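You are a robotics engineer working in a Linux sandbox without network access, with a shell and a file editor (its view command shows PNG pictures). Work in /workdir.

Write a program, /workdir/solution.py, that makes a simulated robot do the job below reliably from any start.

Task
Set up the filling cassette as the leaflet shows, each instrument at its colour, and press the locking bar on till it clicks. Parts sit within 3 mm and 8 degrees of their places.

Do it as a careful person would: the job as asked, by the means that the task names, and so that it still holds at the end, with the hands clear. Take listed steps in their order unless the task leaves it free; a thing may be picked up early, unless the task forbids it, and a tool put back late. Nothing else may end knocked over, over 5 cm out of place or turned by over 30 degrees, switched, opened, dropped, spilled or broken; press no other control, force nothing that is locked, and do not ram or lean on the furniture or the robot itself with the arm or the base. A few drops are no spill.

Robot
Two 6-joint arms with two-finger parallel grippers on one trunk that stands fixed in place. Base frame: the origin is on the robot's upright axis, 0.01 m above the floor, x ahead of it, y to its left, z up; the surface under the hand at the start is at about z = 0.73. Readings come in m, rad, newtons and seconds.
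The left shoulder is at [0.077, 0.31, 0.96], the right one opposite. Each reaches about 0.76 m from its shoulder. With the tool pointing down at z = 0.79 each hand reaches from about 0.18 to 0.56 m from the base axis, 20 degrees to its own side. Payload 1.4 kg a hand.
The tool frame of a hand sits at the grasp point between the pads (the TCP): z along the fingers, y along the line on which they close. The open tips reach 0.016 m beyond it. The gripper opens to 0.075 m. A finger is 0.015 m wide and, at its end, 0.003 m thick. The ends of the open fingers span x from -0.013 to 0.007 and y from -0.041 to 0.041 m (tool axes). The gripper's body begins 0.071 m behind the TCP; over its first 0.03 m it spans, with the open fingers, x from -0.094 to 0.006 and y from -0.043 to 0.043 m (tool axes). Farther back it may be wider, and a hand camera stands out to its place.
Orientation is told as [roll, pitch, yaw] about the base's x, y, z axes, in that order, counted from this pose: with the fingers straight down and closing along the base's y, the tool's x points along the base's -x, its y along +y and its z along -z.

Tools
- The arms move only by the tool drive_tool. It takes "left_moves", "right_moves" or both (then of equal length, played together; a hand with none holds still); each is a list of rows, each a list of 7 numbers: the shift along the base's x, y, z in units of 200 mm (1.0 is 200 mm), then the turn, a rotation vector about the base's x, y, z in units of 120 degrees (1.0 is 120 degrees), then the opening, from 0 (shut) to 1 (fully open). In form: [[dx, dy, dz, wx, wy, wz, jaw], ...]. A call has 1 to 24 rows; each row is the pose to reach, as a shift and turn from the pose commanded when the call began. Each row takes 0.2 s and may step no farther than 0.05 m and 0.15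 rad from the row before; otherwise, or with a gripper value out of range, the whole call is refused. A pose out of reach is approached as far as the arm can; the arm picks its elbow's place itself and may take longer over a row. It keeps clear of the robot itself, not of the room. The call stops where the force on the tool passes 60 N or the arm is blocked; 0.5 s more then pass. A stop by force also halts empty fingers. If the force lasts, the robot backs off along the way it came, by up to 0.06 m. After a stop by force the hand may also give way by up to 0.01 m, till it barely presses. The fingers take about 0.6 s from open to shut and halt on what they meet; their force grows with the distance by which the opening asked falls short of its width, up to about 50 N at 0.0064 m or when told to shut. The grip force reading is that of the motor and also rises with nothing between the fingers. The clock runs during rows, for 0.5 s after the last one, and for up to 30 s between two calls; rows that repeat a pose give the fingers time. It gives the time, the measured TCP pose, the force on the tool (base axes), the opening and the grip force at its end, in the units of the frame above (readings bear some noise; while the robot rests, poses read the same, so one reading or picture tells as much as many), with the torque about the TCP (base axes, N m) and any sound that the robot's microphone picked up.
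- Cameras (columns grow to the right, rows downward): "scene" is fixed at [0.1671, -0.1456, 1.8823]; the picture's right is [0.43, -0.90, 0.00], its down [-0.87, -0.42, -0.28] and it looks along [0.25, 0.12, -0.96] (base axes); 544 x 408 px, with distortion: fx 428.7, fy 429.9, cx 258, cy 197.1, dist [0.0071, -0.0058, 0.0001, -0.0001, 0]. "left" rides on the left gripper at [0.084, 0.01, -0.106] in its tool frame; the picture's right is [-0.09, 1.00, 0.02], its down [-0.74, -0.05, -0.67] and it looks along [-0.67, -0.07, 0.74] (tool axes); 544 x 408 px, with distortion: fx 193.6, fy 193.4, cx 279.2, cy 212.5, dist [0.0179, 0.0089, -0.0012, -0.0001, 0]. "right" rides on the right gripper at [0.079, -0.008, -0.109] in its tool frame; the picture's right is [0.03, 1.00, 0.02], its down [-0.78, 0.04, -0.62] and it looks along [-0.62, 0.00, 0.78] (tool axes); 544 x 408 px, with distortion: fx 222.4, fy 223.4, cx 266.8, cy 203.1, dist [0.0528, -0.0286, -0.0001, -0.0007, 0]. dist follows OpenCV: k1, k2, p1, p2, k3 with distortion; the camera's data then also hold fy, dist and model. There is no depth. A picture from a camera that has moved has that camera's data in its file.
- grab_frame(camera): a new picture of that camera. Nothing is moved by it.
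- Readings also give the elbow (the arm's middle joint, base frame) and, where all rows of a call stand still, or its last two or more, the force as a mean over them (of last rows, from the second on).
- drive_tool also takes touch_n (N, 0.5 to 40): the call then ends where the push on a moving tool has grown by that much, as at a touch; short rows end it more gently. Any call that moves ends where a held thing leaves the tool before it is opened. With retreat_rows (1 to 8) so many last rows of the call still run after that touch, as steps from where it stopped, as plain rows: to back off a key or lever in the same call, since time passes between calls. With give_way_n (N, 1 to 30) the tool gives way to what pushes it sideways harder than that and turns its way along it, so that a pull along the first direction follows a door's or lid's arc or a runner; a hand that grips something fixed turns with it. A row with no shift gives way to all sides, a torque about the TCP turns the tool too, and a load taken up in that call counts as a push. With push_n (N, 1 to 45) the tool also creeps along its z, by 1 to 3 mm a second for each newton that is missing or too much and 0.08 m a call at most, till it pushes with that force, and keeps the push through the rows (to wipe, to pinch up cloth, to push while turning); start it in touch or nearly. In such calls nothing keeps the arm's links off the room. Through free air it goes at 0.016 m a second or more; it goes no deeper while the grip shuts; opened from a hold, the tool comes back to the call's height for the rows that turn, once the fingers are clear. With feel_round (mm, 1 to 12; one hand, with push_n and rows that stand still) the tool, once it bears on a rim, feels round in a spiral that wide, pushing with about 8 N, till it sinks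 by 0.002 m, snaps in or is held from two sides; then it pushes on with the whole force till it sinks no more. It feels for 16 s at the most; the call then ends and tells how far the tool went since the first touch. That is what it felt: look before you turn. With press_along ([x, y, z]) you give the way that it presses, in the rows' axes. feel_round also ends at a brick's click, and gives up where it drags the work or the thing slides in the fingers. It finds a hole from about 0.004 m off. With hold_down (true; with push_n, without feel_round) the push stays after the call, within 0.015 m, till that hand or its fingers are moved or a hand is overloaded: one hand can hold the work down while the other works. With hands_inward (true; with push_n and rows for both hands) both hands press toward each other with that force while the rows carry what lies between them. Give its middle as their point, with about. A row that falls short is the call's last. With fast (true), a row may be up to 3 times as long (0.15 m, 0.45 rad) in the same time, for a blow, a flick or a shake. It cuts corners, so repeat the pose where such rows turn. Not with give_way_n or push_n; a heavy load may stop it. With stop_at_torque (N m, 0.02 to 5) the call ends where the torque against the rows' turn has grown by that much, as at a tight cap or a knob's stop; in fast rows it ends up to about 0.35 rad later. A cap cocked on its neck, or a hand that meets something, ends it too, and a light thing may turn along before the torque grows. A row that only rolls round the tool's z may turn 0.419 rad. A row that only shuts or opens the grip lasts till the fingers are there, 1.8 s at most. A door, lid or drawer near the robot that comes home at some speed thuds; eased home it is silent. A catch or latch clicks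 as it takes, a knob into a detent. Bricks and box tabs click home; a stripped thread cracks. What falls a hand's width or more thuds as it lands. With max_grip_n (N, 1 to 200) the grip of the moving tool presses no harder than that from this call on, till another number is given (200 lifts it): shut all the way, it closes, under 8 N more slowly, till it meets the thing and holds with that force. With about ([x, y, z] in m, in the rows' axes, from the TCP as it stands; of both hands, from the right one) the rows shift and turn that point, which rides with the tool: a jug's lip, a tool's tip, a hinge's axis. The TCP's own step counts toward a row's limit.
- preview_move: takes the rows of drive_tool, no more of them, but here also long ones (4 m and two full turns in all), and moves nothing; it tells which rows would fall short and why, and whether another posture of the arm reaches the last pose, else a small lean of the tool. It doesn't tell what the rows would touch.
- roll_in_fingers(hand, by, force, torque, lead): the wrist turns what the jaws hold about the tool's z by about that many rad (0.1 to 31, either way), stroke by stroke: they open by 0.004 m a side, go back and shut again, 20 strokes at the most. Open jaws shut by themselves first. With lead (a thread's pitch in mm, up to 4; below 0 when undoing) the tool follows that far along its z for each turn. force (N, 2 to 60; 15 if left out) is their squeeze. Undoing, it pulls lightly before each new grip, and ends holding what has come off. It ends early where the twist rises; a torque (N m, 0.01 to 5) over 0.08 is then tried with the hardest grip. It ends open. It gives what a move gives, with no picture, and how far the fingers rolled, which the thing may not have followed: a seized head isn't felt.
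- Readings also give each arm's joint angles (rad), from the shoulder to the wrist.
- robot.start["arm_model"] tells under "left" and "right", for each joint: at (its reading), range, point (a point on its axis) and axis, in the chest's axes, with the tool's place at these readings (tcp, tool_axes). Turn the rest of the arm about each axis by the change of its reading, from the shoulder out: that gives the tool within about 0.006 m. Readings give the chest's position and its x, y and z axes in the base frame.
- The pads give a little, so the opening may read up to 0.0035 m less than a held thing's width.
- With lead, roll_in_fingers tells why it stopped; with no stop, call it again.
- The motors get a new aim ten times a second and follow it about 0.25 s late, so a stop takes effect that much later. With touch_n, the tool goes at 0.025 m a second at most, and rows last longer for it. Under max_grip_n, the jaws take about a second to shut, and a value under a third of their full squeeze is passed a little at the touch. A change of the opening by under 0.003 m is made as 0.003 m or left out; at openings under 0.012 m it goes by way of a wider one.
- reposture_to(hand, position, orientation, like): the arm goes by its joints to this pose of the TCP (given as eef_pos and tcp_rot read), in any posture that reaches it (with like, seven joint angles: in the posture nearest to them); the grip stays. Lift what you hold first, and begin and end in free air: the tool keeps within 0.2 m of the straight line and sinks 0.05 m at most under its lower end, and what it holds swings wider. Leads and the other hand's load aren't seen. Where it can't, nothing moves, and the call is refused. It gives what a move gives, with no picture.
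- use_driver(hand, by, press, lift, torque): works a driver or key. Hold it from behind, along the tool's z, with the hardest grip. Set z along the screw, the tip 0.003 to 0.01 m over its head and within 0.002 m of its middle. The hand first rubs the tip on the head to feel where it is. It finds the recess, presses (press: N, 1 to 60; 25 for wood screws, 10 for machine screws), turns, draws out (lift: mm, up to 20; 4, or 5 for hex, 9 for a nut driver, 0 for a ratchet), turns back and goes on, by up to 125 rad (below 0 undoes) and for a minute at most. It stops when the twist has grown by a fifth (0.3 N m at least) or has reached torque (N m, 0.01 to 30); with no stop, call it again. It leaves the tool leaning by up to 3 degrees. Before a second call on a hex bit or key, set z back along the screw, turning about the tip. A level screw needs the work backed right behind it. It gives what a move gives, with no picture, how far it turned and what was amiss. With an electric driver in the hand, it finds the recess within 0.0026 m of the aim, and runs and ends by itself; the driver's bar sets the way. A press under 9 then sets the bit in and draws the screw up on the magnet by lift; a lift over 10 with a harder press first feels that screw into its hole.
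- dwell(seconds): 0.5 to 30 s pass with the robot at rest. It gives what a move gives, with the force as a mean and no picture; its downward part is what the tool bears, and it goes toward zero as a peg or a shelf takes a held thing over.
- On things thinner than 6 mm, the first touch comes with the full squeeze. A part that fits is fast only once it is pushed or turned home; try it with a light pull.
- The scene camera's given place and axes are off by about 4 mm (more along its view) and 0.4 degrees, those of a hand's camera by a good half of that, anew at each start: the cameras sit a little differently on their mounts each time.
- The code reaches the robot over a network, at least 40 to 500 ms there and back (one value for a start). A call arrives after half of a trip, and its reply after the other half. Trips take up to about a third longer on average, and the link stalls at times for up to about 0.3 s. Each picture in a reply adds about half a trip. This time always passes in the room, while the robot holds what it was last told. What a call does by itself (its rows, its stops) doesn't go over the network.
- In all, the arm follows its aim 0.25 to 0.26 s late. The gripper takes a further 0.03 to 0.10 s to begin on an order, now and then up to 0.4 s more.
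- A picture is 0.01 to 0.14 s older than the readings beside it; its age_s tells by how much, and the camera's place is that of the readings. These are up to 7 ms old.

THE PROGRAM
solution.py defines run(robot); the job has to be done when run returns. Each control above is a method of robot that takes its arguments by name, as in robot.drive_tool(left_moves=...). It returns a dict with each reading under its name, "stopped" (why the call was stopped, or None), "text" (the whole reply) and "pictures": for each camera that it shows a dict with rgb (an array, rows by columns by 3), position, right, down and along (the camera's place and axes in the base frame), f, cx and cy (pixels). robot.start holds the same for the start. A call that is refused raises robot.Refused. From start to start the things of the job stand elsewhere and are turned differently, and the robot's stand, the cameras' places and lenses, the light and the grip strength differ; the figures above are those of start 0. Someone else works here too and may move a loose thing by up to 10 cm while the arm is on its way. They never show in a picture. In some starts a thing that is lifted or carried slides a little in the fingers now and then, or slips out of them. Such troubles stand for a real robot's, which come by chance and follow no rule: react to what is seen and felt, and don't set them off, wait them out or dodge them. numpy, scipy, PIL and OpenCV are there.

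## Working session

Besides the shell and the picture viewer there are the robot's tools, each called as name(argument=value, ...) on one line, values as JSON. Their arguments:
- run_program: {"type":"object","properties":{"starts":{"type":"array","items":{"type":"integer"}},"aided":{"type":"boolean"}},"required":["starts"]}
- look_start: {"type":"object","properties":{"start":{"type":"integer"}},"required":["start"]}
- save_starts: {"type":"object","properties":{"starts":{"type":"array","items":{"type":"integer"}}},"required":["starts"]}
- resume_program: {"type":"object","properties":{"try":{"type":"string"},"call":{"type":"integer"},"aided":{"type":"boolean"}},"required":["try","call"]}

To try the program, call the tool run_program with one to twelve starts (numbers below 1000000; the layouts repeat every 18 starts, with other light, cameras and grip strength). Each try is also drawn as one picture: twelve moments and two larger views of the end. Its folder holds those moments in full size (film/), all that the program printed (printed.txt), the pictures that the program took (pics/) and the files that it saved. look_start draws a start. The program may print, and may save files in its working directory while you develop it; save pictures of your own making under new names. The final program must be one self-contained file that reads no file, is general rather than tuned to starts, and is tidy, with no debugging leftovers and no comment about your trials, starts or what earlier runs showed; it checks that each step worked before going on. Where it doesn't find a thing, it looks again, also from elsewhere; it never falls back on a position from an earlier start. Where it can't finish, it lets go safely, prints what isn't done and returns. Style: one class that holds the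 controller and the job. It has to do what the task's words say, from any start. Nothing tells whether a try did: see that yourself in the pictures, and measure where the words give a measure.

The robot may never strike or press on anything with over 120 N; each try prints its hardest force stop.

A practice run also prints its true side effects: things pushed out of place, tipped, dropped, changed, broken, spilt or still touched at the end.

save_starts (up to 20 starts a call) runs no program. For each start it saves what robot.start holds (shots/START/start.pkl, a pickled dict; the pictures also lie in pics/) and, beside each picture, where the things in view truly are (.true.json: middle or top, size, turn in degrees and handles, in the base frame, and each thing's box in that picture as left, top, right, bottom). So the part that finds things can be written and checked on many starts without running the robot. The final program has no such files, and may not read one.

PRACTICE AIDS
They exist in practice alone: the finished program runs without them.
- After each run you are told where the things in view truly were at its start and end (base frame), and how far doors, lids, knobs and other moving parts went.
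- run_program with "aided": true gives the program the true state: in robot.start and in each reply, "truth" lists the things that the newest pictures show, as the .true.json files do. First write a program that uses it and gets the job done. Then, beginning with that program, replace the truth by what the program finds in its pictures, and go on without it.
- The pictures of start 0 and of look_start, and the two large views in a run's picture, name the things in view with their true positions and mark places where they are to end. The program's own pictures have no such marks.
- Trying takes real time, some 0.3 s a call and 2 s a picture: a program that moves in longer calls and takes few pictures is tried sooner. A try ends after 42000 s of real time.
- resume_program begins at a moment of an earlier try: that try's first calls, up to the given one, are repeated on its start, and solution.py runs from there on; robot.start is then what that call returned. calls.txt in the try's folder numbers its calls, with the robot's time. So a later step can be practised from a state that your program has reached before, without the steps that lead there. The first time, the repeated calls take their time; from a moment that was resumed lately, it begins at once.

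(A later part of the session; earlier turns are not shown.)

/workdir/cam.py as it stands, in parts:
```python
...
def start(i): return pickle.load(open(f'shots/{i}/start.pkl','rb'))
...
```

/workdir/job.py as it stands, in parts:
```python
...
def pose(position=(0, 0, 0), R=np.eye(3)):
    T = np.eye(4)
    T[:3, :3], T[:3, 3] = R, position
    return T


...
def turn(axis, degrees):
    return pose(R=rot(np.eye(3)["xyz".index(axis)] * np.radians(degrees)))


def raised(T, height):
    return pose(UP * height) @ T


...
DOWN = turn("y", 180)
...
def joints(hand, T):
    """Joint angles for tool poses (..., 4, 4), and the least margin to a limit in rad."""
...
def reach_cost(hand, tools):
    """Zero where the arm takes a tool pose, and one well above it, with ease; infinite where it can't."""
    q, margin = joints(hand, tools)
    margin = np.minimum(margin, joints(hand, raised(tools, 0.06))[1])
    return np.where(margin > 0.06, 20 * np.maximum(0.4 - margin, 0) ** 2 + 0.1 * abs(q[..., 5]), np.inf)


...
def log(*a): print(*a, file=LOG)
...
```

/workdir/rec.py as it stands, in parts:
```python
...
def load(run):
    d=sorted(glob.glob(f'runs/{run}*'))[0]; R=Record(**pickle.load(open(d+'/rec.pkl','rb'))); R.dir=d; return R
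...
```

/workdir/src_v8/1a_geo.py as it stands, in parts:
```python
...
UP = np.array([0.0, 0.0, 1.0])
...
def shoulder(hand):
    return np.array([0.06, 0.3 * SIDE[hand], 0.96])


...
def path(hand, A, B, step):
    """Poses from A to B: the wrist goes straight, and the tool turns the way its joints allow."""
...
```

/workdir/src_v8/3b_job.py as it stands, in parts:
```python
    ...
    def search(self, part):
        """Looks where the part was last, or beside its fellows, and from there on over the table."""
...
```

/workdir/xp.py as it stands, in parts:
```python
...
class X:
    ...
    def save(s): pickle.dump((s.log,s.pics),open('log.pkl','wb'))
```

View /workdir/v/a.png

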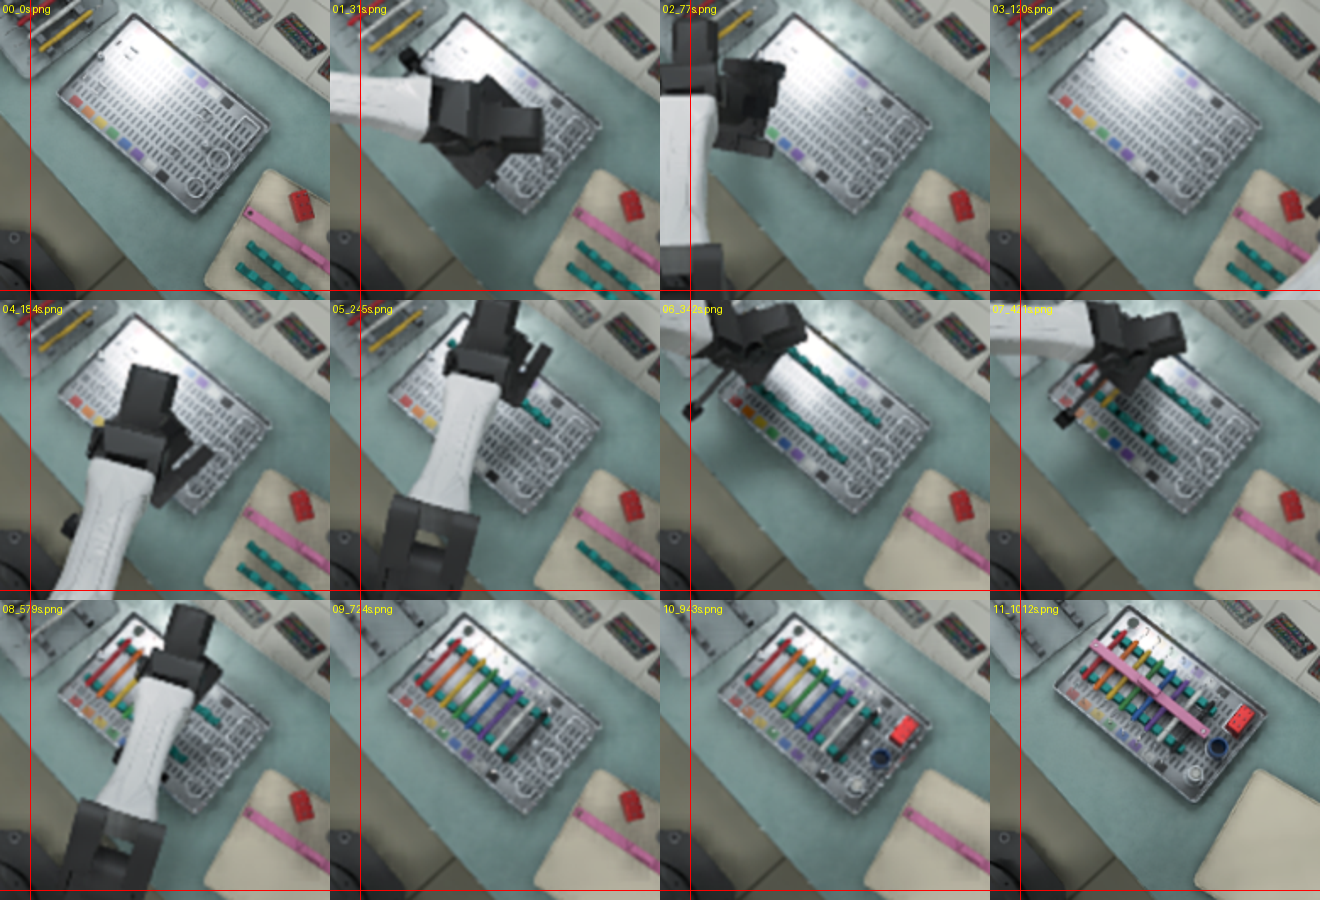

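```bash
cd /workdir && tail -42 runs/035_start78/calls.txt | tr '\n' ';'; ls runs/035_start78/pics | grep png | tail -10; python3 - <<'E'
from PIL import Image, ImageDraw
import glob
fs=sorted(glob.glob('runs/035_start78/pics/*.png'))[-6:]
W=Image.new('RGB',(3*544,2*408))
for i,f in enumerate(fs):
    c=Image.open(f).convert('RGB'); ImageDraw.Draw(c).text((3,3),f.split('/')[-1],fill='yellow'); W.paste(c,(i%3*544,i//3*408))
W.save('v/a.png')
E
grep -h "pressed\|after" runs/03[134]_start*/log.txt | head -70
```

```text
483 918.5 s grab_frame;484 920.5 s drive_tool;485 922.1 s drive_tool;486 923.8 s drive_tool;487 925.8 s drive_tool;488 926.3 s grab_frame;489 931.9 s drive_tool;490 936.9 s drive_tool;491 937.3 s grab_frame;492 943.4 s drive_tool;493 948.3 s drive_tool;494 948.6 s grab_frame;495 952.0 s drive_tool;496 952.4 s grab_frame;497 956.5 s drive_tool;498 957.0 s grab_frame;499 961.8 s drive_tool;500 963.6 s drive_tool;501 964.0 s grab_frame;502 965.2 s drive_tool;503 966.9 s drive_tool;504 968.6 s drive_tool;505 969.0 s grab_frame;506 971.2 s drive_tool;507 976.2 s drive_tool;508 976.6 s grab_frame;509 978.9 s drive_tool;510 979.2 s grab_frame;511 981.9 s drive_tool;512 982.3 s grab_frame;513 984.4 s drive_tool;514 986.8 s drive_tool;515 989.3 s drive_tool;516 991.8 s drive_tool;517 994.3 s drive_tool;518 997.6 s drive_tool;519 999.2 s drive_tool;520 1001.0 s drive_tool;521 1002.5 s drive_tool;522 1004.5 s drive_tool;523 1004.9 s grab_frame;524 1011.6 s drive_tool;539_left.png
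543_right.png
545_right.png
547_right.png
550_right.png
554_right.png
557_right.png
559_right.png
561_right.png
573_right.png
   after [-4.8, -3.5, 5.9] [-0.1 -0.6  0.9  0.9  3.   3.9]
   pressed 8 [-0.8, 0.2, 9.5] [-0.2  0.4 -0.1 -0.9 -0.9  3. ]
   after [-6.0, -3.8, 3.2] [ 0.   0.3  0.5 -0.9 -0.9  3. ]
   pressed 8 [-2.2, -1.1, 10.5] [-0.8 -0.3  0.   0.2 -2.5  4.2]
   after [-2.1, -2.0, 5.8] [-0.9  0.2  0.8  2.1 -2.3  5.7]
   pressed 8 [1.7, -0.2, 9.2] [ 0.6 -0.5  1.2 -5.1 -1.8  0.6]
   pressed 18 [0.4, -0.8, 18.6] [ 0.  -0.2 -0.1 -5.1 -1.9  2.6]
   pressed 30 [-2.1, -1.5, 29.2] [-2.1 -2.4 -4.1 -7.7  8.9  1.4]
   after [0.4, 1.5, 5.3] [ 0.5 -1.   1.1 -3.  -2.5  0.8]
   pressed 8 [2.9, 2.7, 10.7] [-0.7  0.3  1.2  1.5  4.2  4.1]
   pressed 18 [3.6, 1.5, 18.9] [-1.1 -0.1  0.   1.5  4.2  2.1]
   pressed 30 [1.6, 0.4, 28.7] [-3.9 -1.2 -3.7 -4.1 21.1  4.4]
   pressed 45 [3.3, 0.6, 45.9] [-5.5 -1.5 -9.2 -4.5 34.1  6.4]
   after [2.6, 1.4, 3.5] [-0.3  1.   0.5  8.3  8.5  5.7]
   pressed 8 [-6.4, -4.1, 9.7] [-1.2 -0.3 -0.2 -0.1 -2.4  3.6]
   after [-7.0, -3.9, 4.8] [-0.8 -0.6  0.4  0.9 -3.3  3.1]
   pressed 8 [-7.4, -3.3, 9.5] [-0.6 -0.4  1.2 -5.6  0.9  3.2]
   pressed 18 [-10.4, -2.4, 18.9] [ -1.   -0.8  -0.9 -11.4   4.4   0.6]
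   after [-0.7, 0.8, 4.8] [-0.7 -0.5  0.7 -8.   3.1  3.7]
   pressed 8 [-0.8, 0.0, 9.2] [-0.   0.5 -0.1  4.2  4.6  0.4]
   pressed 18 [-3.8, -1.0, 18.2] [-0.5  0.1 -1.6  3.8  7.8  0.2]
   after [-2.2, -0.4, 4.5] [-0.3  0.8  0.3  5.3  5.4  1.5]
   pressed 8 [0.5, -0.9, 9.8] [-0.6 -0.5  1.6  1.1 -4.9 -1.9]
   pressed 18 [0.0, -1.6, 18.3] [-0.9 -0.7  0.4  1.1 -4.9 -1.9]
   pressed 30 [-5.2, -1.8, 29.2] [-1.9 -1.2 -4.1 -1.9 -2.1 -0.7]
   pressed 45 [-9.2, -4.5, 45.7] [ -5.   -3.6 -10.1 -11.2   9.5  -1. ]
   after [-5.0, -3.7, 4.2] [-0.4 -1.1  0.6 -0.6 -8.  -2.4]
   pressed 8 [3.5, 0.9, 10.1] [-0.3  0.9  1.3  1.1 -3.1  1.4]
   pressed 18 [-0.6, 1.0, 19.6] [-0.7  0.5 -1.   0.9 -1.1 -0.6]
   after [-3.2, -0.9, 4.6] [ 0.1  0.9  1.   1.1 -3.1 -0.6]
   pressed 8 [1.5, 0.3, 9.2] [-0.3 -0.   1.4  2.  -5.1  2. ]
   pressed 18 [2.7, 1.8, 18.9] [-0.5 -0.3 -0.4  3.1 -7.   2.2]
   pressed 30 [-2.1, -1.1, 28.9] [-1.9 -2.2 -4.2 -1.2 -2.3  3.4]
   pressed 45 [-3.4, -2.3, 44.5] [ -4.1  -4.  -12.9  -9.    8.    4. ]
   after [-1.5, -1.1, 4.3] [-0.2  0.3  1.1  4.8 -2.8  4.6]
```

View /workdir/v/a.png

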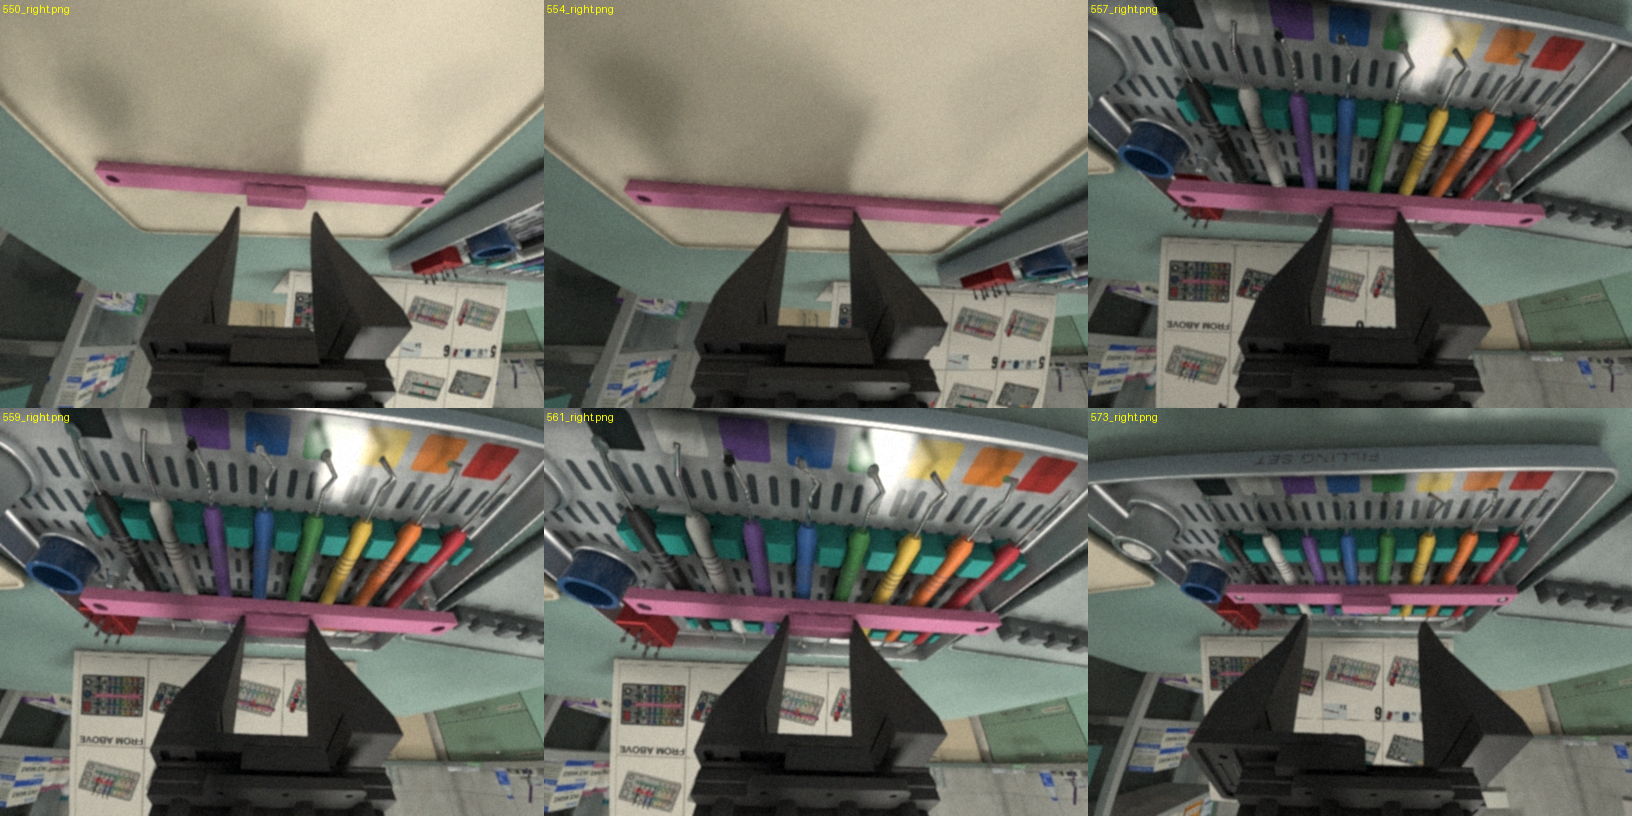

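```bash
cd /workdir && cat > solution.py <<'E'
import numpy as np
def run(robot):
    def show(t, r):
        print(t, np.round(np.array(r["right_eef_pos"])*1e3,1), np.round(np.degrees(r["right_tcp_rot"]),1), r["right_contact_force"], r.get("heard"))
    def where():
        r = robot.grab_frame(camera="right")
        print('   ', [(t["name"], t["centre"]) for t in r["truth"] if "cassette" in t["name"] or "bar" in t["name"]])
    show(0, robot.start); where()
    for f in (8, 18, 30, 45):
        r = robot.drive_tool(right_moves=[[0,0,0,0,0,0,0]]*8, push_n=f, press_along=[0,0,-1]); show(f, r); where()
    r = robot.drive_tool(right_moves=[[0,0,0,0,0,0,0]]*12, push_n=2, press_along=[0,0,-1]); show(2, r); where()
E
```

```text
(no output)
```

resume_program(try="035_start78", call=513, aided=true)

```text
start 78: the program ran to its end; ended at 1001 s after 11 calls; force stops 0; side effects: fc bar is still touched; picture: runs/036_start78/film.png
truly, at the start (base frame, m): filling cassette middle [0.527, -0.026, 0.761], turned -83.0 degrees; silicone rail middle [0.463, -0.393, 0.759], turned 100.0 degrees; silicone rail middle [0.494, -0.381, 0.759], turned 98.0 degrees; red mirror middle [0.499, 0.244, 0.764], turned -92.0 degrees; orange explorer middle [0.504, 0.335, 0.764], turned -92.0 degrees; yellow pocket probe middle [0.498, 0.184, 0.764], turned -92.0 degrees; green excavator middle [0.506, 0.395, 0.764], turned -92.0 degrees; blue plugger middle [0.503, 0.305, 0.764], turned -92.0 degrees; purple burnisher middle [0.505, 0.364, 0.764], turned 88.0 degrees; white liner applicator middle [0.499, 0.214, 0.764], turned 88.0 degrees; black composite paddle middle [0.501, 0.274, 0.764], turned -92.0 degrees; red bur stand middle [0.582, -0.289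, 0.768], turned 151.0 degrees; liner cup middle [0.591, -0.36, 0.763], turned -59.0 degrees; pellet holder middle [0.616, -0.434, 0.767], turned 88.0 degrees; locking bar middle [0.54, -0.352, 0.759], turned 103.0 degrees; cream fittings tray middle [0.525, -0.366, 0.748], turned -73.0 degrees
truly, at the end (base frame, m): filling cassette middle [0.557, -0.017, 0.761], turned -82.0 degrees; silicone rail middle [0.595, 0.014, 0.759], turned 98.0 degrees; silicone rail middle [0.512, 0.003, 0.759], turned 98.0 degrees; red mirror middle [0.541, 0.103, 0.764], turned -82.0 degrees; orange explorer middle [0.544, 0.076, 0.764], turned -82.0 degrees; yellow pocket probe middle [0.548, 0.049, 0.764], turned -82.0 degrees; green excavator middle [0.551, 0.022, 0.764], turned -82.0 degrees; blue plugger middle [0.555, -0.005, 0.764], turned -82.0 degrees; purple burnisher middle [0.559, -0.032, 0.764], turned 98.0 degrees; white liner applicator middle [0.562, -0.058, 0.764], turned 98.0 degrees; black composite paddle middle [0.565, -0.086, 0.764], turned -83.0 degrees; red bur stand middle [0.63, -0.13, 0.768], turned 98.0 degrees; liner cup middle [0.569, -0.138, 0.763], turned 7.0 degrees; pellet holder middle [0.511, -0.146, 0.767], turned 155.0 degrees; locking bar middle [0.554, 0.008, 0.78], turned 98.0 degrees; cassette leaflet middle [0.818, -0.034, 0.875], turned -81.0 degrees
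0 [519.4   5.2 805.4] [  0.4 -27.1   7.8] [-0.4, 0.2, 3.1] None
    [('filling cassette', [0.528, -0.026, 0.761]), ('locking bar', [0.525, -0.001, 0.782]), ('cassette leaflet', [0.818, -0.034, 0.875])]
8 [520.3   5.6 803.4] [  0.5 -27.4   7.7] [0.4, 1.7, 9.9] None
    [('filling cassette', [0.529, -0.026, 0.761]), ('locking bar', [0.526, -0.001, 0.782]), ('cassette leaflet', [0.818, -0.034, 0.875])]
18 [519.8   5.4 801.1] [  0.4 -27.3   7.8] [-5.0, -1.8, 18.9] None
    [('filling cassette', [0.529, -0.026, 0.761]), ('locking bar', [0.526, -0.001, 0.782]), ('cassette leaflet', [0.818, -0.034, 0.875])]
30 [519.2   5.  797.8] [  0.3 -27.4   7.8] [-6.2, -2.0, 28.8] None
    [('filling cassette', [0.529, -0.026, 0.761]), ('locking bar', [0.527, 0.0, 0.781]), ('cassette leaflet', [0.818, -0.034, 0.875])]
45 [540.8  12.2 785.8] [ -0.1 -33.    8.6] [-11.3, -5.7, 43.6] snap
    [('filling cassette', [0.557, -0.016, 0.761]), ('locking bar', [0.554, 0.008, 0.78]), ('cassette leaflet', [0.818, -0.034, 0.875])]
2 [543.9  13.4 802.1] [  0.6 -33.7   8.2] [4.5, 3.7, 3.9] None
    [('filling cassette', [0.557, -0.017, 0.761]), ('locking bar', [0.554, 0.008, 0.78]), ('cassette leaflet', [0.818, -0.034, 0.875])]
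```

```bash
cd /workdir && cat > solution.py <<'E'
import numpy as np
def run(robot):
    def show(t, r):
        print(t, np.round(np.array(r["right_eef_pos"])*1e3,1), np.round(np.degrees(r["right_tcp_rot"]),1), r["right_contact_force"], r["right_torque"], r.get("heard"), [v for k,v in r.items() if k.startswith("right_joint")])
    show(0, robot.start)
    for f in (8, 18, 30):
        r = robot.drive_tool(right_moves=[[0,0,0,0,0,0,0]]*8, push_n=f, press_along=[0,0,-1]); show(f, r)
    print(robot.preview_move(right_moves=[[0,0,-0.025*k,0,0,0,0] for k in range(1,8)])["text"])
    for k in range(4):
        r = robot.drive_tool(right_moves=[[0,0,0,0,0,0,0]]*2, push_n=45, press_along=[0,0,-1]); show(45, r); print(r["text"][:300])
E
python3 - <<'E'
import sys; sys.argv=['x']
from job import *
for dz in (0,10,20,30,40):
    T=pose([.5194,.0052,.805-dz/1e3],Rotation.from_euler('xyz',np.radians([.4,-27.3,7.8])).as_matrix())@DOWN
    print(dz,joints('right',T))
E
```

```text
0 (array([0.6, 1. , 1.1, 0.6, 0.2, 0.4]), np.float64(0.7181263815730989))
10 (array([0.6, 1. , 1.1, 0.6, 0.2, 0.4]), np.float64(0.7411394009830261))
20 (array([0.6, 1. , 1.1, 0.6, 0.2, 0.4]), np.float64(0.7608335365374945))
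30 (array([0.6, 1. , 1.1, 0.6, 0.2, 0.4]), np.float64(0.7773274973014341))
40 (array([0.6, 1.1, 1.1, 0.5, 0.2, 0.4]), np.float64(0.7907144548808922))
```

resume_program(try="035_start78", call=513)

```text
start 78: the program ran to its end; ended at 997 s after 8 calls; force stops 0; side effects: fc bar is still touched; picture: runs/037_start78/film.png
truly, at the start (base frame, m): filling cassette middle [0.527, -0.026, 0.761], turned -83.0 degrees; silicone rail middle [0.463, -0.393, 0.759], turned 100.0 degrees; silicone rail middle [0.494, -0.381, 0.759], turned 98.0 degrees; red mirror middle [0.499, 0.244, 0.764], turned -92.0 degrees; orange explorer middle [0.504, 0.335, 0.764], turned -92.0 degrees; yellow pocket probe middle [0.498, 0.184, 0.764], turned -92.0 degrees; green excavator middle [0.506, 0.395, 0.764], turned -92.0 degrees; blue plugger middle [0.503, 0.305, 0.764], turned -92.0 degrees; purple burnisher middle [0.505, 0.364, 0.764], turned 88.0 degrees; white liner applicator middle [0.499, 0.214, 0.764], turned 88.0 degrees; black composite paddle middle [0.501, 0.274, 0.764], turned -92.0 degrees; red bur stand middle [0.582, -0.289, 0.768], turned 151.0 degrees; liner cup middle [0.591, -0.36, 0.763], turned -59.0 degrees; pellet holder middle [0.616, -0.434, 0.767], turned 88.0 degrees; locking bar middle [0.54, -0.352, 0.759], turned 103.0 degrees; cream fittings tray middle [0.525, -0.366, 0.748], turned -73.0 degrees
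truly, at the end (base frame, m): filling cassette middle [0.558, -0.016, 0.761], turned -83.0 degrees; silicone rail middle [0.596, 0.014, 0.759], turned 97.0 degrees; silicone rail middle [0.513, 0.004, 0.759], turned 97.0 degrees; red mirror middle [0.542, 0.103, 0.764], turned -83.0 degrees; orange explorer middle [0.545, 0.076, 0.764], turned -83.0 degrees; yellow pocket probe middle [0.55, 0.05, 0.764], turned -83.0 degrees; green excavator middle [0.553, 0.023, 0.764], turned -83.0 degrees; blue plugger middle [0.556, -0.004, 0.764], turned -83.0 degrees; purple burnisher middle [0.56, -0.031, 0.764], turned 97.0 degrees; white liner applicator middle [0.563, -0.058, 0.764], turned 97.0 degrees; black composite paddle middle [0.566, -0.085, 0.764], turned -83.0 degrees; red bur stand middle [0.63, -0.13, 0.768], turned 97.0 degrees; liner cup middle [0.57, -0.138, 0.763], turned 6.0 degrees; pellet holder middle [0.512, -0.145, 0.767], turned 155.0 degrees; locking bar middle [0.555, 0.009, 0.78], turned 97.0 degrees; cassette leaflet middle [0.818, -0.034, 0.875], turned -81.0 degrees
0 [519.4   5.2 805.4] [  0.4 -27.1   7.8] [-0.4, 0.2, 3.1] [-0.02, -0.2, 0.05] None [[0.614, 1.004, 0.0, 1.052, 0.654, 1.775, 0.431]]
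8 [520.1   5.5 803.4] [  0.5 -27.4   7.7] [1.7, 3.2, 10.4] [-0.07, 0.09, -0.02] None [[0.614, 1.005, 0.0, 1.058, 0.644, 1.778, 0.433]]
18 [519.9   5.4 801.1] [  0.4 -27.3   7.8] [-5.2, -1.4, 18.8] [-0.09, 0.15, -0.02] None [[0.616, 1.009, 0.0, 1.061, 0.639, 1.778, 0.433]]
30 [519.1   4.7 797.4] [  0.3 -27.4   7.8] [-6.1, -2.4, 29.0] [-0.21, 0.48, -0.11] None [[0.616, 1.009, 0.0, 1.077, 0.625, 1.78, 0.433]]
every row is in reach
45 [529.1   8.8 790.9] [  0.5 -29.9   7.8] [-4.6, -1.9, 28.7] [-0.49, 0.73, -0.09] None [[0.616, 1.028, 0.0, 1.079, 0.56, 1.794, 0.422]]
clock: 993.4
left_eef_pos: [0.245, 0.4854, 0.9589]
left_tcp_rot: [0.012, -0.021, -0.038]
left_contact_force: [-2.0, -2.2, -1.7]
left_mean force: [-2.52, -2.23, -1.35]
left_torque: [0.02, 0.02, 0.02]
left_finger_gap: 0.075
left_grip_force: 0.0
left_joint angles: [-0.679, 0.063, 0.0, 1.84, 1.215, 1.56
45 [536.9  10.8 788.4] [  0.2 -32.    8.1] [-8.1, -2.2, 34.7] [-0.73, 0.75, -0.21] snap [[0.618, 1.038, 0.0, 1.082, 0.515, 1.813, 0.412]]
clock: 994.7
left_eef_pos: [0.245, 0.4854, 0.9589]
left_tcp_rot: [0.012, -0.021, -0.038]
left_contact_force: [-3.2, -2.5, -1.3]
left_mean force: [-2.3, -2.24, -1.38]
left_torque: [0.03, -0.03, 0.02]
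left_finger_gap: 0.075
left_grip_force: 0.1
left_joint angles: [-0.679, 0.063, 0.0, 1.84, 1.215, 1.56
45 [540.9  11.8 786.8] [  0.  -33.1   8.3] [-7.4, -2.0, 39.6] [-0.91, 0.88, -0.13] None [[0.618, 1.042, 0.0, 1.089, 0.485, 1.822, 0.405]]
clock: 996.0
left_eef_pos: [0.245, 0.4854, 0.9589]
left_tcp_rot: [0.012, -0.021, -0.038]
left_contact_force: [-3.1, -2.1, -1.3]
left_mean force: [-2.84, -1.89, -1.56]
left_torque: [-0.01, 0.02, 0.02]
left_finger_gap: 0.075
left_grip_force: 0.0
left_joint angles: [-0.679, 0.063, 0.0, 1.84, 1.215, 1.5
45 [541.8  12.1 785.8] [ -0.1 -33.3   8.3] [-6.9, -1.3, 44.0] [-0.78, 0.77, -0.12] None [[0.618, 1.045, 0.0, 1.086, 0.482, 1.826, 0.405]]
clock: 997.2
left_eef_pos: [0.245, 0.4854, 0.9589]
left_tcp_rot: [0.012, -0.021, -0.038]
left_contact_force: [-3.3, -1.6, -1.9]
left_mean force: [-2.63, -2.15, -1.57]
left_torque: [0.01, -0.03, 0.03]
left_finger_gap: 0.075
left_grip_force: 0.0
left_joint angles: [-0.679, 0.063, 0.0, 1.84, 1.215, 1.5
```

```bash
cd /workdir && cat > solution.py <<'E'
import numpy as np
def run(robot):
    def show(t, r):
        print(t, np.round(np.array(r["right_eef_pos"])*1e3,1), np.round(np.degrees(r["right_tcp_rot"]),1), r["right_contact_force"], r["right_torque"], r.get("heard"), r["stopped"], [v for k,v in r.items() if k.startswith("right_joint")][0][1:6])
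    show(0, robot.start)
    n=0
    for k in range(12):
        r = robot.drive_tool(right_moves=[[0,0,-.02,0,0,0,0]]*2); show('down', r); n+=1
        if r["right_contact_force"][2]>46 or r["stopped"]: break
    r = robot.drive_tool(right_moves=[[0,0,.02*(k+1),0,0,0,0] for k in range(n)]); show('up', r)
E
```

```text
(no output)
```

resume_program(try="035_start78", call=513)

```text
start 78: the program ran to its end; ended at 1003 s after 13 calls; force stops 0; side effects: fc bar is still touched; picture: runs/038_start78/film.png
truly, at the start (base frame, m): filling cassette middle [0.527, -0.026, 0.761], turned -83.0 degrees; silicone rail middle [0.463, -0.393, 0.759], turned 100.0 degrees; silicone rail middle [0.494, -0.381, 0.759], turned 98.0 degrees; red mirror middle [0.499, 0.244, 0.764], turned -92.0 degrees; orange explorer middle [0.504, 0.335, 0.764], turned -92.0 degrees; yellow pocket probe middle [0.498, 0.184, 0.764], turned -92.0 degrees; green excavator middle [0.506, 0.395, 0.764], turned -92.0 degrees; blue plugger middle [0.503, 0.305, 0.764], turned -92.0 degrees; purple burnisher middle [0.505, 0.364, 0.764], turned 88.0 degrees; white liner applicator middle [0.499, 0.214, 0.764], turned 88.0 degrees; black composite paddle middle [0.501, 0.274, 0.764], turned -92.0 degrees; red bur stand middle [0.582, -0.289, 0.768], turned 151.0 degrees; liner cup middle [0.591, -0.36, 0.763], turned -59.0 degrees; pellet holder middle [0.616, -0.434, 0.767], turned 88.0 degrees; locking bar middle [0.54, -0.352, 0.759], turned 103.0 degrees; cream fittings tray middle [0.525, -0.366, 0.748], turned -73.0 degrees
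truly, at the end (base frame, m): filling cassette middle [0.545, -0.021, 0.761], turned -83.0 degrees; silicone rail middle [0.583, 0.009, 0.759], turned 97.0 degrees; silicone rail middle [0.5, 0.0, 0.759], turned 97.0 degrees; red mirror middle [0.531, 0.099, 0.764], turned -83.0 degrees; orange explorer middle [0.533, 0.072, 0.764], turned -83.0 degrees; yellow pocket probe middle [0.537, 0.045, 0.764], turned -83.0 degrees; green excavator middle [0.54, 0.018, 0.764], turned -83.0 degrees; blue plugger middle [0.543, -0.008, 0.764], turned -83.0 degrees; purple burnisher middle [0.547, -0.035, 0.764], turned 97.0 degrees; white liner applicator middle [0.549, -0.062, 0.764], turned 97.0 degrees; black composite paddle middle [0.551, -0.09, 0.764], turned -84.0 degrees; red bur stand middle [0.615, -0.135, 0.768], turned 97.0 degrees; liner cup middle [0.555, -0.142, 0.763], turned 6.0 degrees; pellet holder middle [0.497, -0.148, 0.767], turned 154.0 degrees; locking bar middle [0.542, 0.004, 0.78], turned 97.0 degrees; cassette leaflet middle [0.818, -0.034, 0.875], turned -81.0 degrees
0 [519.4   5.2 805.4] [  0.4 -27.1   7.8] [-0.4, 0.2, 3.1] [-0.02, -0.2, 0.05] None None [1.004, 0.0, 1.052, 0.654, 1.775]
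down [519.9   5.7 803.9] [  0.4 -27.4   7.8] [-1.3, -0.6, 7.0] [0.15, -0.23, 0.0] None None [1.005, 0.0, 1.058, 0.646, 1.778]
down [519.9   5.7 802.9] [  0.4 -27.4   7.8] [-8.0, -4.9, 10.4] [0.1, 0.0, -0.02] None None [1.007, 0.0, 1.056, 0.644, 1.778]
down [519.9   5.5 801.8] [  0.5 -27.5   7.8] [-1.9, -0.2, 15.3] [-0.23, 0.43, -0.07] None None [1.005, 0.0, 1.066, 0.635, 1.778]
down [519.9   5.3 801.1] [  0.4 -27.5   7.8] [-1.9, 0.2, 20.6] [-0.2, 0.37, -0.06] None None [1.005, 0.0, 1.068, 0.632, 1.778]
down [519.5   5.6 800. ] [  0.4 -27.6   7.8] [-3.9, -0.8, 23.5] [-0.16, 0.49, -0.12] None None [1.004, 0.0, 1.077, 0.623, 1.78]
down [520.3   5.9 798.9] [  0.4 -27.7   7.8] [-5.0, -3.4, 28.5] [-0.09, 0.42, -0.06] None None [1.009, 0.0, 1.07, 0.623, 1.782]
down [519.8   4.9 795. ] [  0.2 -27.5   7.9] [-7.0, -2.2, 29.5] [-0.32, 0.45, -0.13] None None [1.014, 0.0, 1.077, 0.616, 1.782]
down [527.1   8.2 793.3] [  0.5 -29.3   7.8] [-6.6, -2.4, 29.1] [-0.34, 0.71, -0.17] None None [1.023, 0.0, 1.077, 0.576, 1.791]
down [527.1   8.  790.3] [  0.4 -29.3   7.9] [-7.6, -3.3, 30.5] [-0.24, 0.57, -0.09] None None [1.028, 0.0, 1.079, 0.571, 1.792]
down [533.6   9.7 789.5] [  0.2 -30.9   8.3] [-4.4, 0.0, 31.5] [-0.82, 0.73, -0.13] snap None [1.035, 0.0, 1.079, 0.538, 1.803]
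down [533.3   9.9 788.4] [  0.2 -30.9   8.3] [-6.0, -2.2, 35.0] [-0.43, 0.51, -0.04] None None [1.035, 0.0, 1.08, 0.534, 1.805]
down [536.6  10.9 787.7] [  0.1 -31.9   8.3] [-7.7, -2.8, 37.7] [-0.59, 0.56, -0.06] None None [1.038, 0.0, 1.082, 0.515, 1.813]
up [534.3  10.9 804.8] [  0.8 -31.1   7.5] [7.0, 4.7, -2.5] [0.06, -0.53, 0.08] None None [1.012, 0.0, 1.058, 0.574, 1.801]
```

```bash
cd /workdir && cat src/2c_plan.py; ls -d runs/*/log.txt | wc -l; cat > q20.py <<'E'
from slip import *
import re,os,pickle
out=[]
for f in sorted(glob.glob('runs/*/log.txt')):
    d=f.split('/')[1]
    L=[l for l in open(f) if 'pressed' in l]
    if not L or not os.path.exists('runs/%s/rec.pkl'%d): continue
    try: R=load(d)
    except Exception as e: continue
    ns=[n for n in sorted(R.shots) if R.shots[n].held and R.shots[n].held[0]==13]
    if not ns: continue
    v=R.shots[ns[-1]]; w=R.shots[ns[-2]]
    F=[np.array(eval(re.search(r'\[.*?\]',l).group())) for l in L]
    q=joints(v.name,v.told)[0]; rad=np.array([np.cos(q[0]),np.sin(q[0]),0]); tan=np.cross(UP,rad)
    out.append((d,v.name,v.told,F,(v.told-w.told)[:3,3]))
    print(d,v.name[0],'r %.2f lean %.2f %.2f'%(norm((v.told[:3,3]-shoulder(v.name))[:2]),v.told[:3,2]@rad,v.told[:3,2]@tan),'F %.1f %.1f %.0f'%(F[-1]@rad,F[-1]@tan,F[-1][2]),'moved %.1f'%((v.told-w.told)[:3,3]@rad*1e3))
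pickle.dump(out,open('press.pkl','wb'))
E
OMP_NUM_THREADS=1 timeout 550 python3 q20.py | awk '$11>22'
```

```text
# ---------------------------------------------------------------- grips and clearance

PLAY = 3.2 * MM
GRIP_FORCE = 25
CELL, CELLS = 0.0005, 400


def grips(kind, lying, unit):
    """All ways to take a part from above as it lies: tool poses in its frame, with widths and costs."""
    tools, widths, costs = [], [], []
    for middle, axis, width, reach, cost in kind.grips:
        for side in (1, -1):
            x, y, z = side * lying[:3, :3] @ axis
            level = pose(R=rot(UP * np.arctan2(-x, y)) @ rot(ALONG * np.arcsin(np.clip(z, -1, 1))))
            for pitch in range(-30, 46, 5) if abs(z) < 0.6 else ():
                T = level @ turn("y", -pitch) @ DOWN
                lowest = 7 * MM * (abs(T[2, 0]) + abs(T[2, 2]))
                shift = level[:3, 2] * (lowest - reach * unit)
                tools.append(inv(lying) @ pose(apply(lying, np.array(middle) * unit) + shift) @ T @ pose(-PAD))
                widths.append(width * unit)
                costs.append(cost + 30 * max(abs(z) - 0.4, 0))
    tools, widths, costs = np.reshape(tools, (-1, 4, 4)), np.array(widths), np.array(costs, float)
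    for width in set(widths) if len(kind.solids) > 1 else ():
        fingers = gripper_points(width + 2 * PLAY)
        points = placed(tools[widths == width], fingers[fingers[:, 2] > -0.015]) / unit
        apart = abs(points - np.clip(points, kind.solids[0].min(0), kind.solids[0].max(0))).max(-1).min(-1)
        costs[widths == width] += np.where(apart < 0.3, np.inf, 0)
    return tools, widths, costs


def placed(tools, points):
    return points @ tools[:, :3, :3].transpose(0, 2, 1) + tools[:, None, :3, 3]


def lean_cost(tools):
    """Least for a tool that points about down, where its camera sees best."""
    pitch = np.degrees(np.arctan2(-tools[..., 2, 0], -tools[..., 2, 2]))
    allowed = (pitch > -36) & (pitch < 48) & (tools[..., 2, 2] < -0.6)
    return np.where(allowed, ((pitch - 5) / 35) ** 2 + np.maximum(pitch - 30, 0) / 8, np.inf)


def reach_cost(hand, tools):
    """Zero where the arm takes a tool pose, and one well above it, with ease; infinite where it can't."""
    q, margin = joints(hand, tools)
    margin = np.minimum(margin, joints(hand, raised(tools, 0.06))[1])
    return np.where(margin > 0.06, 20 * np.maximum(0.4 - margin, 0) ** 2 + 0.1 * abs(q[..., 5]), np.inf)


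def relief(middle, solids, margin):
    """Map of the heights of bodies around a place, each grown sideways by the margin."""
    heights = np.zeros((2 * CELLS,) * 2, np.float32)
    for solid in sorted(solids, key=lambda s: s[:, 2].max()):
        corners = cv2.convexHull(np.round((solid[:, :2] - middle[:2]) / CELL + CELLS).astype(np.int32))
        cv2.fillConvexPoly(heights, corners, float(solid[:, 2].max()))
        cv2.polylines(heights, [corners], True, float(solid[:, 2].max()), round(2 * margin / CELL))
    return heights


def intrusion(heights, middle, points):
    """How deep points (..., n, 3) reach into the bodies of a relief."""
    cells = np.clip((points[..., :2] - middle[:2]) / CELL + CELLS + 0.5, 0, 2 * CELLS - 1).astype(int)
    return (heights[cells[..., 1], cells[..., 0]] - points[..., 2]).max(-1)


def crowding(room, tools, openings):
    """Zero where the open gripper has ample room; infinite where it would run into something."""
    costs = np.zeros(len(tools))
    for opening in set(openings):
        local, chosen = gripper_points(opening), openings == opening
        points = placed(tools[chosen], local)
        points[..., 2] -= np.clip(-0.1 * local[:, 2], 0, 0.008)
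        tight, wide = (intrusion(heights, room.middle, points) for heights in room.reliefs)
        costs[chosen] = np.where(tight > 0.3 * MM, np.inf, np.clip(wide / (3 * MM), 0, 1.5))
    return costs
139Traceback (most recent call last):
  File "/workdir/q20.py", line 16, in <module>
    print(d,v.name[0],'r %.2f lean %.2f %.2f'%(norm((v.told[:3,3]-shoulder(v.name))[:2]),v.told[:3,2]@rad,v.told[:3,2]@tan),'F %.1f %.1f %.0f'%(F[-1]@rad,F[-1]@tan,F[-1][2]),'moved %.1f'%((v.told-w.told)[:3,3]@rad*1e3))
                                                                                                                                                ~~~~~^~~~
ValueError: matmul: Input operand 1 has a mismatch in its core dimension 0, with gufunc signature (n?,k),(k,m?)->(n?,m?) (size 3 is different from 7)
```

```bash
cd /workdir && cp solution_v8.py solution.py && sed -i 's/    q=joints(v.name,v.told)\[0\]; rad/    if len(F[-1])!=3: continue\n    q=joints(v.name,v.told)[0]; rad/' q20.py && OMP_NUM_THREADS=1 timeout 560 python3 q20.py > q20.txt; wc -l q20.txt; awk '$11>22' q20.txt | sort -k6 -n
```

```text
76 q20.txt
033_start52 r r 0.40 lean -0.05 0.03 F 3.2 -1.1 46 moved -0.4
014_start3 r r 0.39 lean 0.01 0.04 F 0.9 -1.3 29 moved 0.3
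013_start15 r r 0.43 lean 0.03 -0.01 F -4.1 -0.8 45 moved -0.0
013_start13 r r 0.43 lean 0.04 -0.01 F -0.6 -0.4 28 moved -0.5
028_start43 l r 0.40 lean 0.05 0.07 F -3.2 0.7 46 moved 0.4
013_start16 r r 0.40 lean 0.06 -0.04 F -2.3 -2.0 29 moved -0.5
019_start52 r r 0.39 lean 0.06 -0.03 F -4.0 -0.0 46 moved -0.3
022_start35 r r 0.46 lean 0.07 -0.09 F -4.9 -0.5 44 moved -0.5
013_start14 r r 0.43 lean 0.09 -0.02 F 0.6 -0.1 47 moved -0.6
018_start21 r r 0.39 lean 0.09 -0.01 F -5.1 -1.6 47 moved -0.2
019_start50 r r 0.43 lean 0.09 -0.01 F -3.4 0.1 29 moved -0.5
019_start53 r r 0.45 lean 0.09 -0.04 F -4.7 -0.0 45 moved -0.3
012_start3 r r 0.40 lean 0.10 -0.01 F -1.6 -0.1 30 moved -0.3
022_start32 r r 0.43 lean 0.10 -0.01 F -2.3 -0.7 27 moved 0.1
017_start21 r r 0.39 lean 0.13 -0.03 F -4.4 -0.1 45 moved -0.0
012_start8 r r 0.45 lean 0.14 -0.04 F -2.5 -1.0 29 moved -0.6
033_start50 r r 0.43 lean 0.14 -0.04 F -2.6 -0.3 29 moved -0.7
020_start26 r r 0.45 lean 0.15 -0.04 F 0.2 -0.6 46 moved -0.3
014_start9 r r 0.48 lean 0.16 -0.11 F -5.6 0.2 45 moved 0.2
016_start43 r r 0.45 lean 0.16 -0.07 F -5.2 -1.5 45 moved -0.4
018_start23 r r 0.48 lean 0.16 -0.11 F 1.8 0.0 45 moved -0.3
020_start25 r r 0.45 lean 0.16 -0.07 F -3.0 -1.1 45 moved -0.7
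014_start5 r r 0.49 lean 0.17 -0.11 F -8.0 -1.1 47 moved 0.6
017_start23 r r 0.49 lean 0.17 -0.12 F -7.8 0.5 45 moved -0.2
034_start55 r r 0.51 lean 0.17 -0.13 F -4.1 0.4 44 moved 0.0
012_start9 r r 0.48 lean 0.19 -0.10 F 1.4 0.6 45 moved 0.1
016_start42 r r 0.49 lean 0.20 -0.09 F -8.5 0.5 44 moved 0.2
018_start19 r r 0.51 lean 0.20 -0.14 F -11.0 1.2 45 moved 0.1
019_start55 r r 0.51 lean 0.20 -0.15 F -4.4 1.3 45 moved -0.2
013_start23 r r 0.50 lean 0.21 -0.16 F -3.5 0.2 44 moved -0.2
017_start19 r r 0.51 lean 0.21 -0.16 F -12.9 0.3 45 moved -0.4
028_start36 r r 0.43 lean 0.21 -0.06 F -8.2 0.1 46 moved 0.2
014_start8 r r 0.45 lean 0.23 -0.09 F -4.0 -1.4 30 moved -0.7
034_start53 r r 0.45 lean 0.25 -0.12 F -10.2 0.1 46 moved -0.5
018_start22 r r 0.52 lean 0.27 -0.21 F -7.3 2.0 28 moved -0.3
```

```bash
cd /workdir && cat > solution.py <<'E'
import numpy as np
from scipy.spatial.transform import Rotation
K = 1.0
def run(robot):
    def show(t, r):
        print(t, np.round(np.array(r["right_eef_pos"])*1e3,1), np.round(np.degrees(r["right_tcp_rot"]),1), r["right_contact_force"], r["right_torque"], r.get("heard"), r["stopped"])
    show(0, robot.start)
    z = -Rotation.from_euler("xyz", robot.start["right_tcp_rot"]).as_matrix()[:, 2]
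    out = (np.array(robot.start["right_eef_pos"]) - [0.06, -0.3, 0]) * [1, 1, 0]; out /= np.linalg.norm(out)
    way = (np.array([0, 0, -1.0]) - K * (z @ out) * out).tolist(); print(way)
    for f in (8, 18, 30, 45):
        r = robot.drive_tool(right_moves=[[0,0,0,0,0,0,0]]*8, push_n=f, press_along=way); show(f, r)
    r = robot.drive_tool(right_moves=[[0,0,0,0,0,0,0]]*12, push_n=2, press_along=way); show(2, r)
E
```

```text
(no output)
```

resume_program(try="035_start78", call=513)

```text
start 78: the program ran to its end; ended at 998 s after 5 calls; force stops 0; side effects: fc bar is still touched; picture: runs/039_start78/film.png
truly, at the start (base frame, m): filling cassette middle [0.527, -0.026, 0.761], turned -83.0 degrees; silicone rail middle [0.463, -0.393, 0.759], turned 100.0 degrees; silicone rail middle [0.494, -0.381, 0.759], turned 98.0 degrees; red mirror middle [0.499, 0.244, 0.764], turned -92.0 degrees; orange explorer middle [0.504, 0.335, 0.764], turned -92.0 degrees; yellow pocket probe middle [0.498, 0.184, 0.764], turned -92.0 degrees; green excavator middle [0.506, 0.395, 0.764], turned -92.0 degrees; blue plugger middle [0.503, 0.305, 0.764], turned -92.0 degrees; purple burnisher middle [0.505, 0.364, 0.764], turned 88.0 degrees; white liner applicator middle [0.499, 0.214, 0.764], turned 88.0 degrees; black composite paddle middle [0.501, 0.274, 0.764], turned -92.0 degrees; red bur stand middle [0.582, -0.289, 0.768], turned 151.0 degrees; liner cup middle [0.591, -0.36, 0.763], turned -59.0 degrees; pellet holder middle [0.616, -0.434, 0.767], turned 88.0 degrees; locking bar middle [0.54, -0.352, 0.759], turned 103.0 degrees; cream fittings tray middle [0.525, -0.366, 0.748], turned -73.0 degrees
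truly, at the end (base frame, m): filling cassette middle [0.559, -0.023, 0.761], turned -83.0 degrees; silicone rail middle [0.597, 0.007, 0.759], turned 97.0 degrees; silicone rail middle [0.514, -0.003, 0.759], turned 97.0 degrees; red mirror middle [0.545, 0.097, 0.764], turned -83.0 degrees; orange explorer middle [0.547, 0.07, 0.764], turned -83.0 degrees; yellow pocket probe middle [0.551, 0.043, 0.764], turned -83.0 degrees; green excavator middle [0.554, 0.016, 0.764], turned -83.0 degrees; blue plugger middle [0.557, -0.011, 0.764], turned -83.0 degrees; purple burnisher middle [0.561, -0.038, 0.764], turned 97.0 degrees; white liner applicator middle [0.563, -0.065, 0.764], turned 97.0 degrees; black composite paddle middle [0.566, -0.092, 0.764], turned -84.0 degrees; red bur stand middle [0.63, -0.137, 0.768], turned 97.0 degrees; liner cup middle [0.569, -0.145, 0.763], turned 6.0 degrees; pellet holder middle [0.511, -0.151, 0.767], turned 154.0 degrees; locking bar middle [0.556, 0.002, 0.78], turned 97.0 degrees; cassette leaflet middle [0.818, -0.034, 0.875], turned -81.0 degrees
0 [519.4   5.2 805.4] [  0.4 -27.1   7.8] [-0.4, 0.2, 3.1] [-0.02, -0.2, 0.05] None None
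[-0.3441431657898606, -0.22862972180902366, -1.0]
8 [519.3   5.2 803.4] [  0.6 -27.9   7.8] [3.6, 4.4, 10.6] [-0.32, 0.29, -0.03] None None
18 [518.8   4.4 800.6] [  0.9 -28.9   7.5] [-2.1, 2.0, 21.9] [-0.55, 0.54, -0.19] None None
30 [515.2   2.1 790.7] [  0.8 -29.6   7.4] [-5.3, 0.7, 31.1] [-0.77, 0.65, -0.35] None None
45 [538.2   3.2 785.4] [ -0.3 -37.9   8.5] [-6.1, -0.1, 41.9] [-1.25, 0.77, -0.19] snap None
2 [543.3   9.9 801.4] [  0.7 -35.3   7.9] [-1.6, -3.2, 5.4] [-0.24, -0.64, 0.17] None None
```

```bash
cd /workdir && cp solution_v8.py solution.py && python3 - <<'E'
import sys; sys.argv=['x']
from job import *
np.set_printoptions(precision=2,suppress=True)
for name,p,yaw in (('seat78',[.525,0,.797],7),('pick78',[.54,-.352,.775],13),('seat76',[.507,-.029,.797],-4),('pick76',[.574,-.369,.775],19),('seat74',[.465,.026,.79],9),('pick74',[.535,-.305,.765],21),('seat72',[.473,-.186,.785],8),('pick72',[.546,-.482,.762],9)):
    T=np.array([pose(p)@turn('z',yaw)@turn('y',-k)@DOWN for k in range(0,31,5)])
    print(name,joints('right',T)[1],joints('right',raised(T,.06))[1],reach_cost('right',T))
E
sort -k6 -n q20.txt | tail -22
```

```text
seat78 [-3.07 -2.27 -1.49 -0.73  0.18  0.56  0.84] [-3.55 -2.77 -1.99 -1.23 -0.35  0.32  0.66] [ inf  inf  inf  inf  inf 0.16 0.04]
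pick78 [0.04 0.49 0.68 0.85 1.01 1.16 1.31] [-0.56  0.27  0.5   0.67  0.83  0.98  1.13] [ inf 0.35 0.03 0.03 0.03 0.03 0.03]
seat76 [-1.65 -0.96 -0.06  0.39  0.68  0.88  1.02] [-2.13 -1.46 -0.79  0.07  0.46  0.69  0.84] [ inf  inf  inf 2.22 0.06 0.06 0.06]
pick76 [-1.5  -0.75  0.16  0.55  0.83  1.01  1.17] [-1.88 -1.15 -0.23  0.35  0.67  0.83  0.99] [ inf  inf  inf 0.1  0.05 0.05 0.04]
seat74 [-1.58 -0.85  0.07  0.48  0.77  0.94  1.1 ] [-2.03 -1.32 -0.62  0.22  0.58  0.76  0.91] [ inf  inf  inf 0.69 0.05 0.05 0.05]
pick74 [0.28 0.57 0.74 0.9  1.05 1.2  1.3 ] [0.05 0.39 0.57 0.72 0.87 1.02 1.17] [ inf 0.04 0.04 0.04 0.04 0.04 0.04]
seat72 [0.55 0.71 0.86 1.   1.15 1.17 1.06] [0.37 0.52 0.67 0.81 0.95 1.1  1.14] [0.03 0.01 0.01 0.01 0.01 0.01 0.01]
pick72 [-1.42 -0.69  0.19  0.56  0.83  1.03  1.18] [-1.75 -1.03 -0.1   0.39  0.7   0.86  1.01] [ inf  inf  inf 0.05 0.05 0.05 0.05]
013_start10 r r 0.52 lean 0.24 0.22 F 0.3 -0.1 18 moved 0.3
028_start46 r r 0.51 lean 0.24 0.21 F -5.0 1.1 10 moved -0.0
018_start28 r r 0.51 lean 0.25 0.20 F -4.7 0.9 11 moved -0.3
030_start45 r r 0.48 lean 0.25 -0.14 F -5.7 -0.9 18 moved -0.2
034_start53 r r 0.45 lean 0.25 -0.12 F -10.2 0.1 46 moved -0.5
017_start38 r r 0.52 lean 0.27 -0.12 F -0.1 -0.6 10 moved 0.1
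018_start22 r r 0.52 lean 0.27 -0.21 F -7.3 2.0 28 moved -0.3
018_start38 r r 0.52 lean 0.27 -0.10 F 1.9 0.8 10 moved 0.1
019_start56 r r 0.52 lean 0.27 -0.10 F -4.4 -0.3 10 moved 0.0
031_start44 r r 0.45 lean 0.27 -0.10 F -2.4 0.3 10 moved 0.1
019_start58 r r 0.52 lean 0.28 -0.21 F 1.3 1.1 20 moved -0.1
020_start38 r r 0.52 lean 0.28 -0.10 F 3.9 1.0 11 moved -0.1
013_start18 r r 0.43 lean 0.29 -0.08 F -4.5 0.2 10 moved -0.1
016_start40 r r 0.52 lean 0.29 -0.20 F -4.8 0.9 10 moved 0.2
019_start54 r r 0.43 lean 0.30 -0.07 F -0.2 -0.7 20 moved -0.6
018_start20 r r 0.52 lean 0.33 -0.13 F -10.0 0.1 9 moved -0.2
018_start24 r r 0.55 lean 0.39 -0.19 F -9.4 0.8 9 moved -0.1
028_start40 r r 0.52 lean 0.40 -0.31 F 0.0 2.2 10 moved -0.2
022_start24 r r 0.55 lean 0.41 -0.21 F 0.7 -0.1 11 moved -0.4
033_start60 r r 0.55 lean 0.42 -0.21 F -7.6 0.4 10 moved -0.5
016_start41 r r 0.49 lean 0.44 -0.46 F -8.1 1.1 19 moved 5.8
034_start49 r r 0.42 lean 0.44 -0.26 F -10.5 2.1 19 moved -0.2
```

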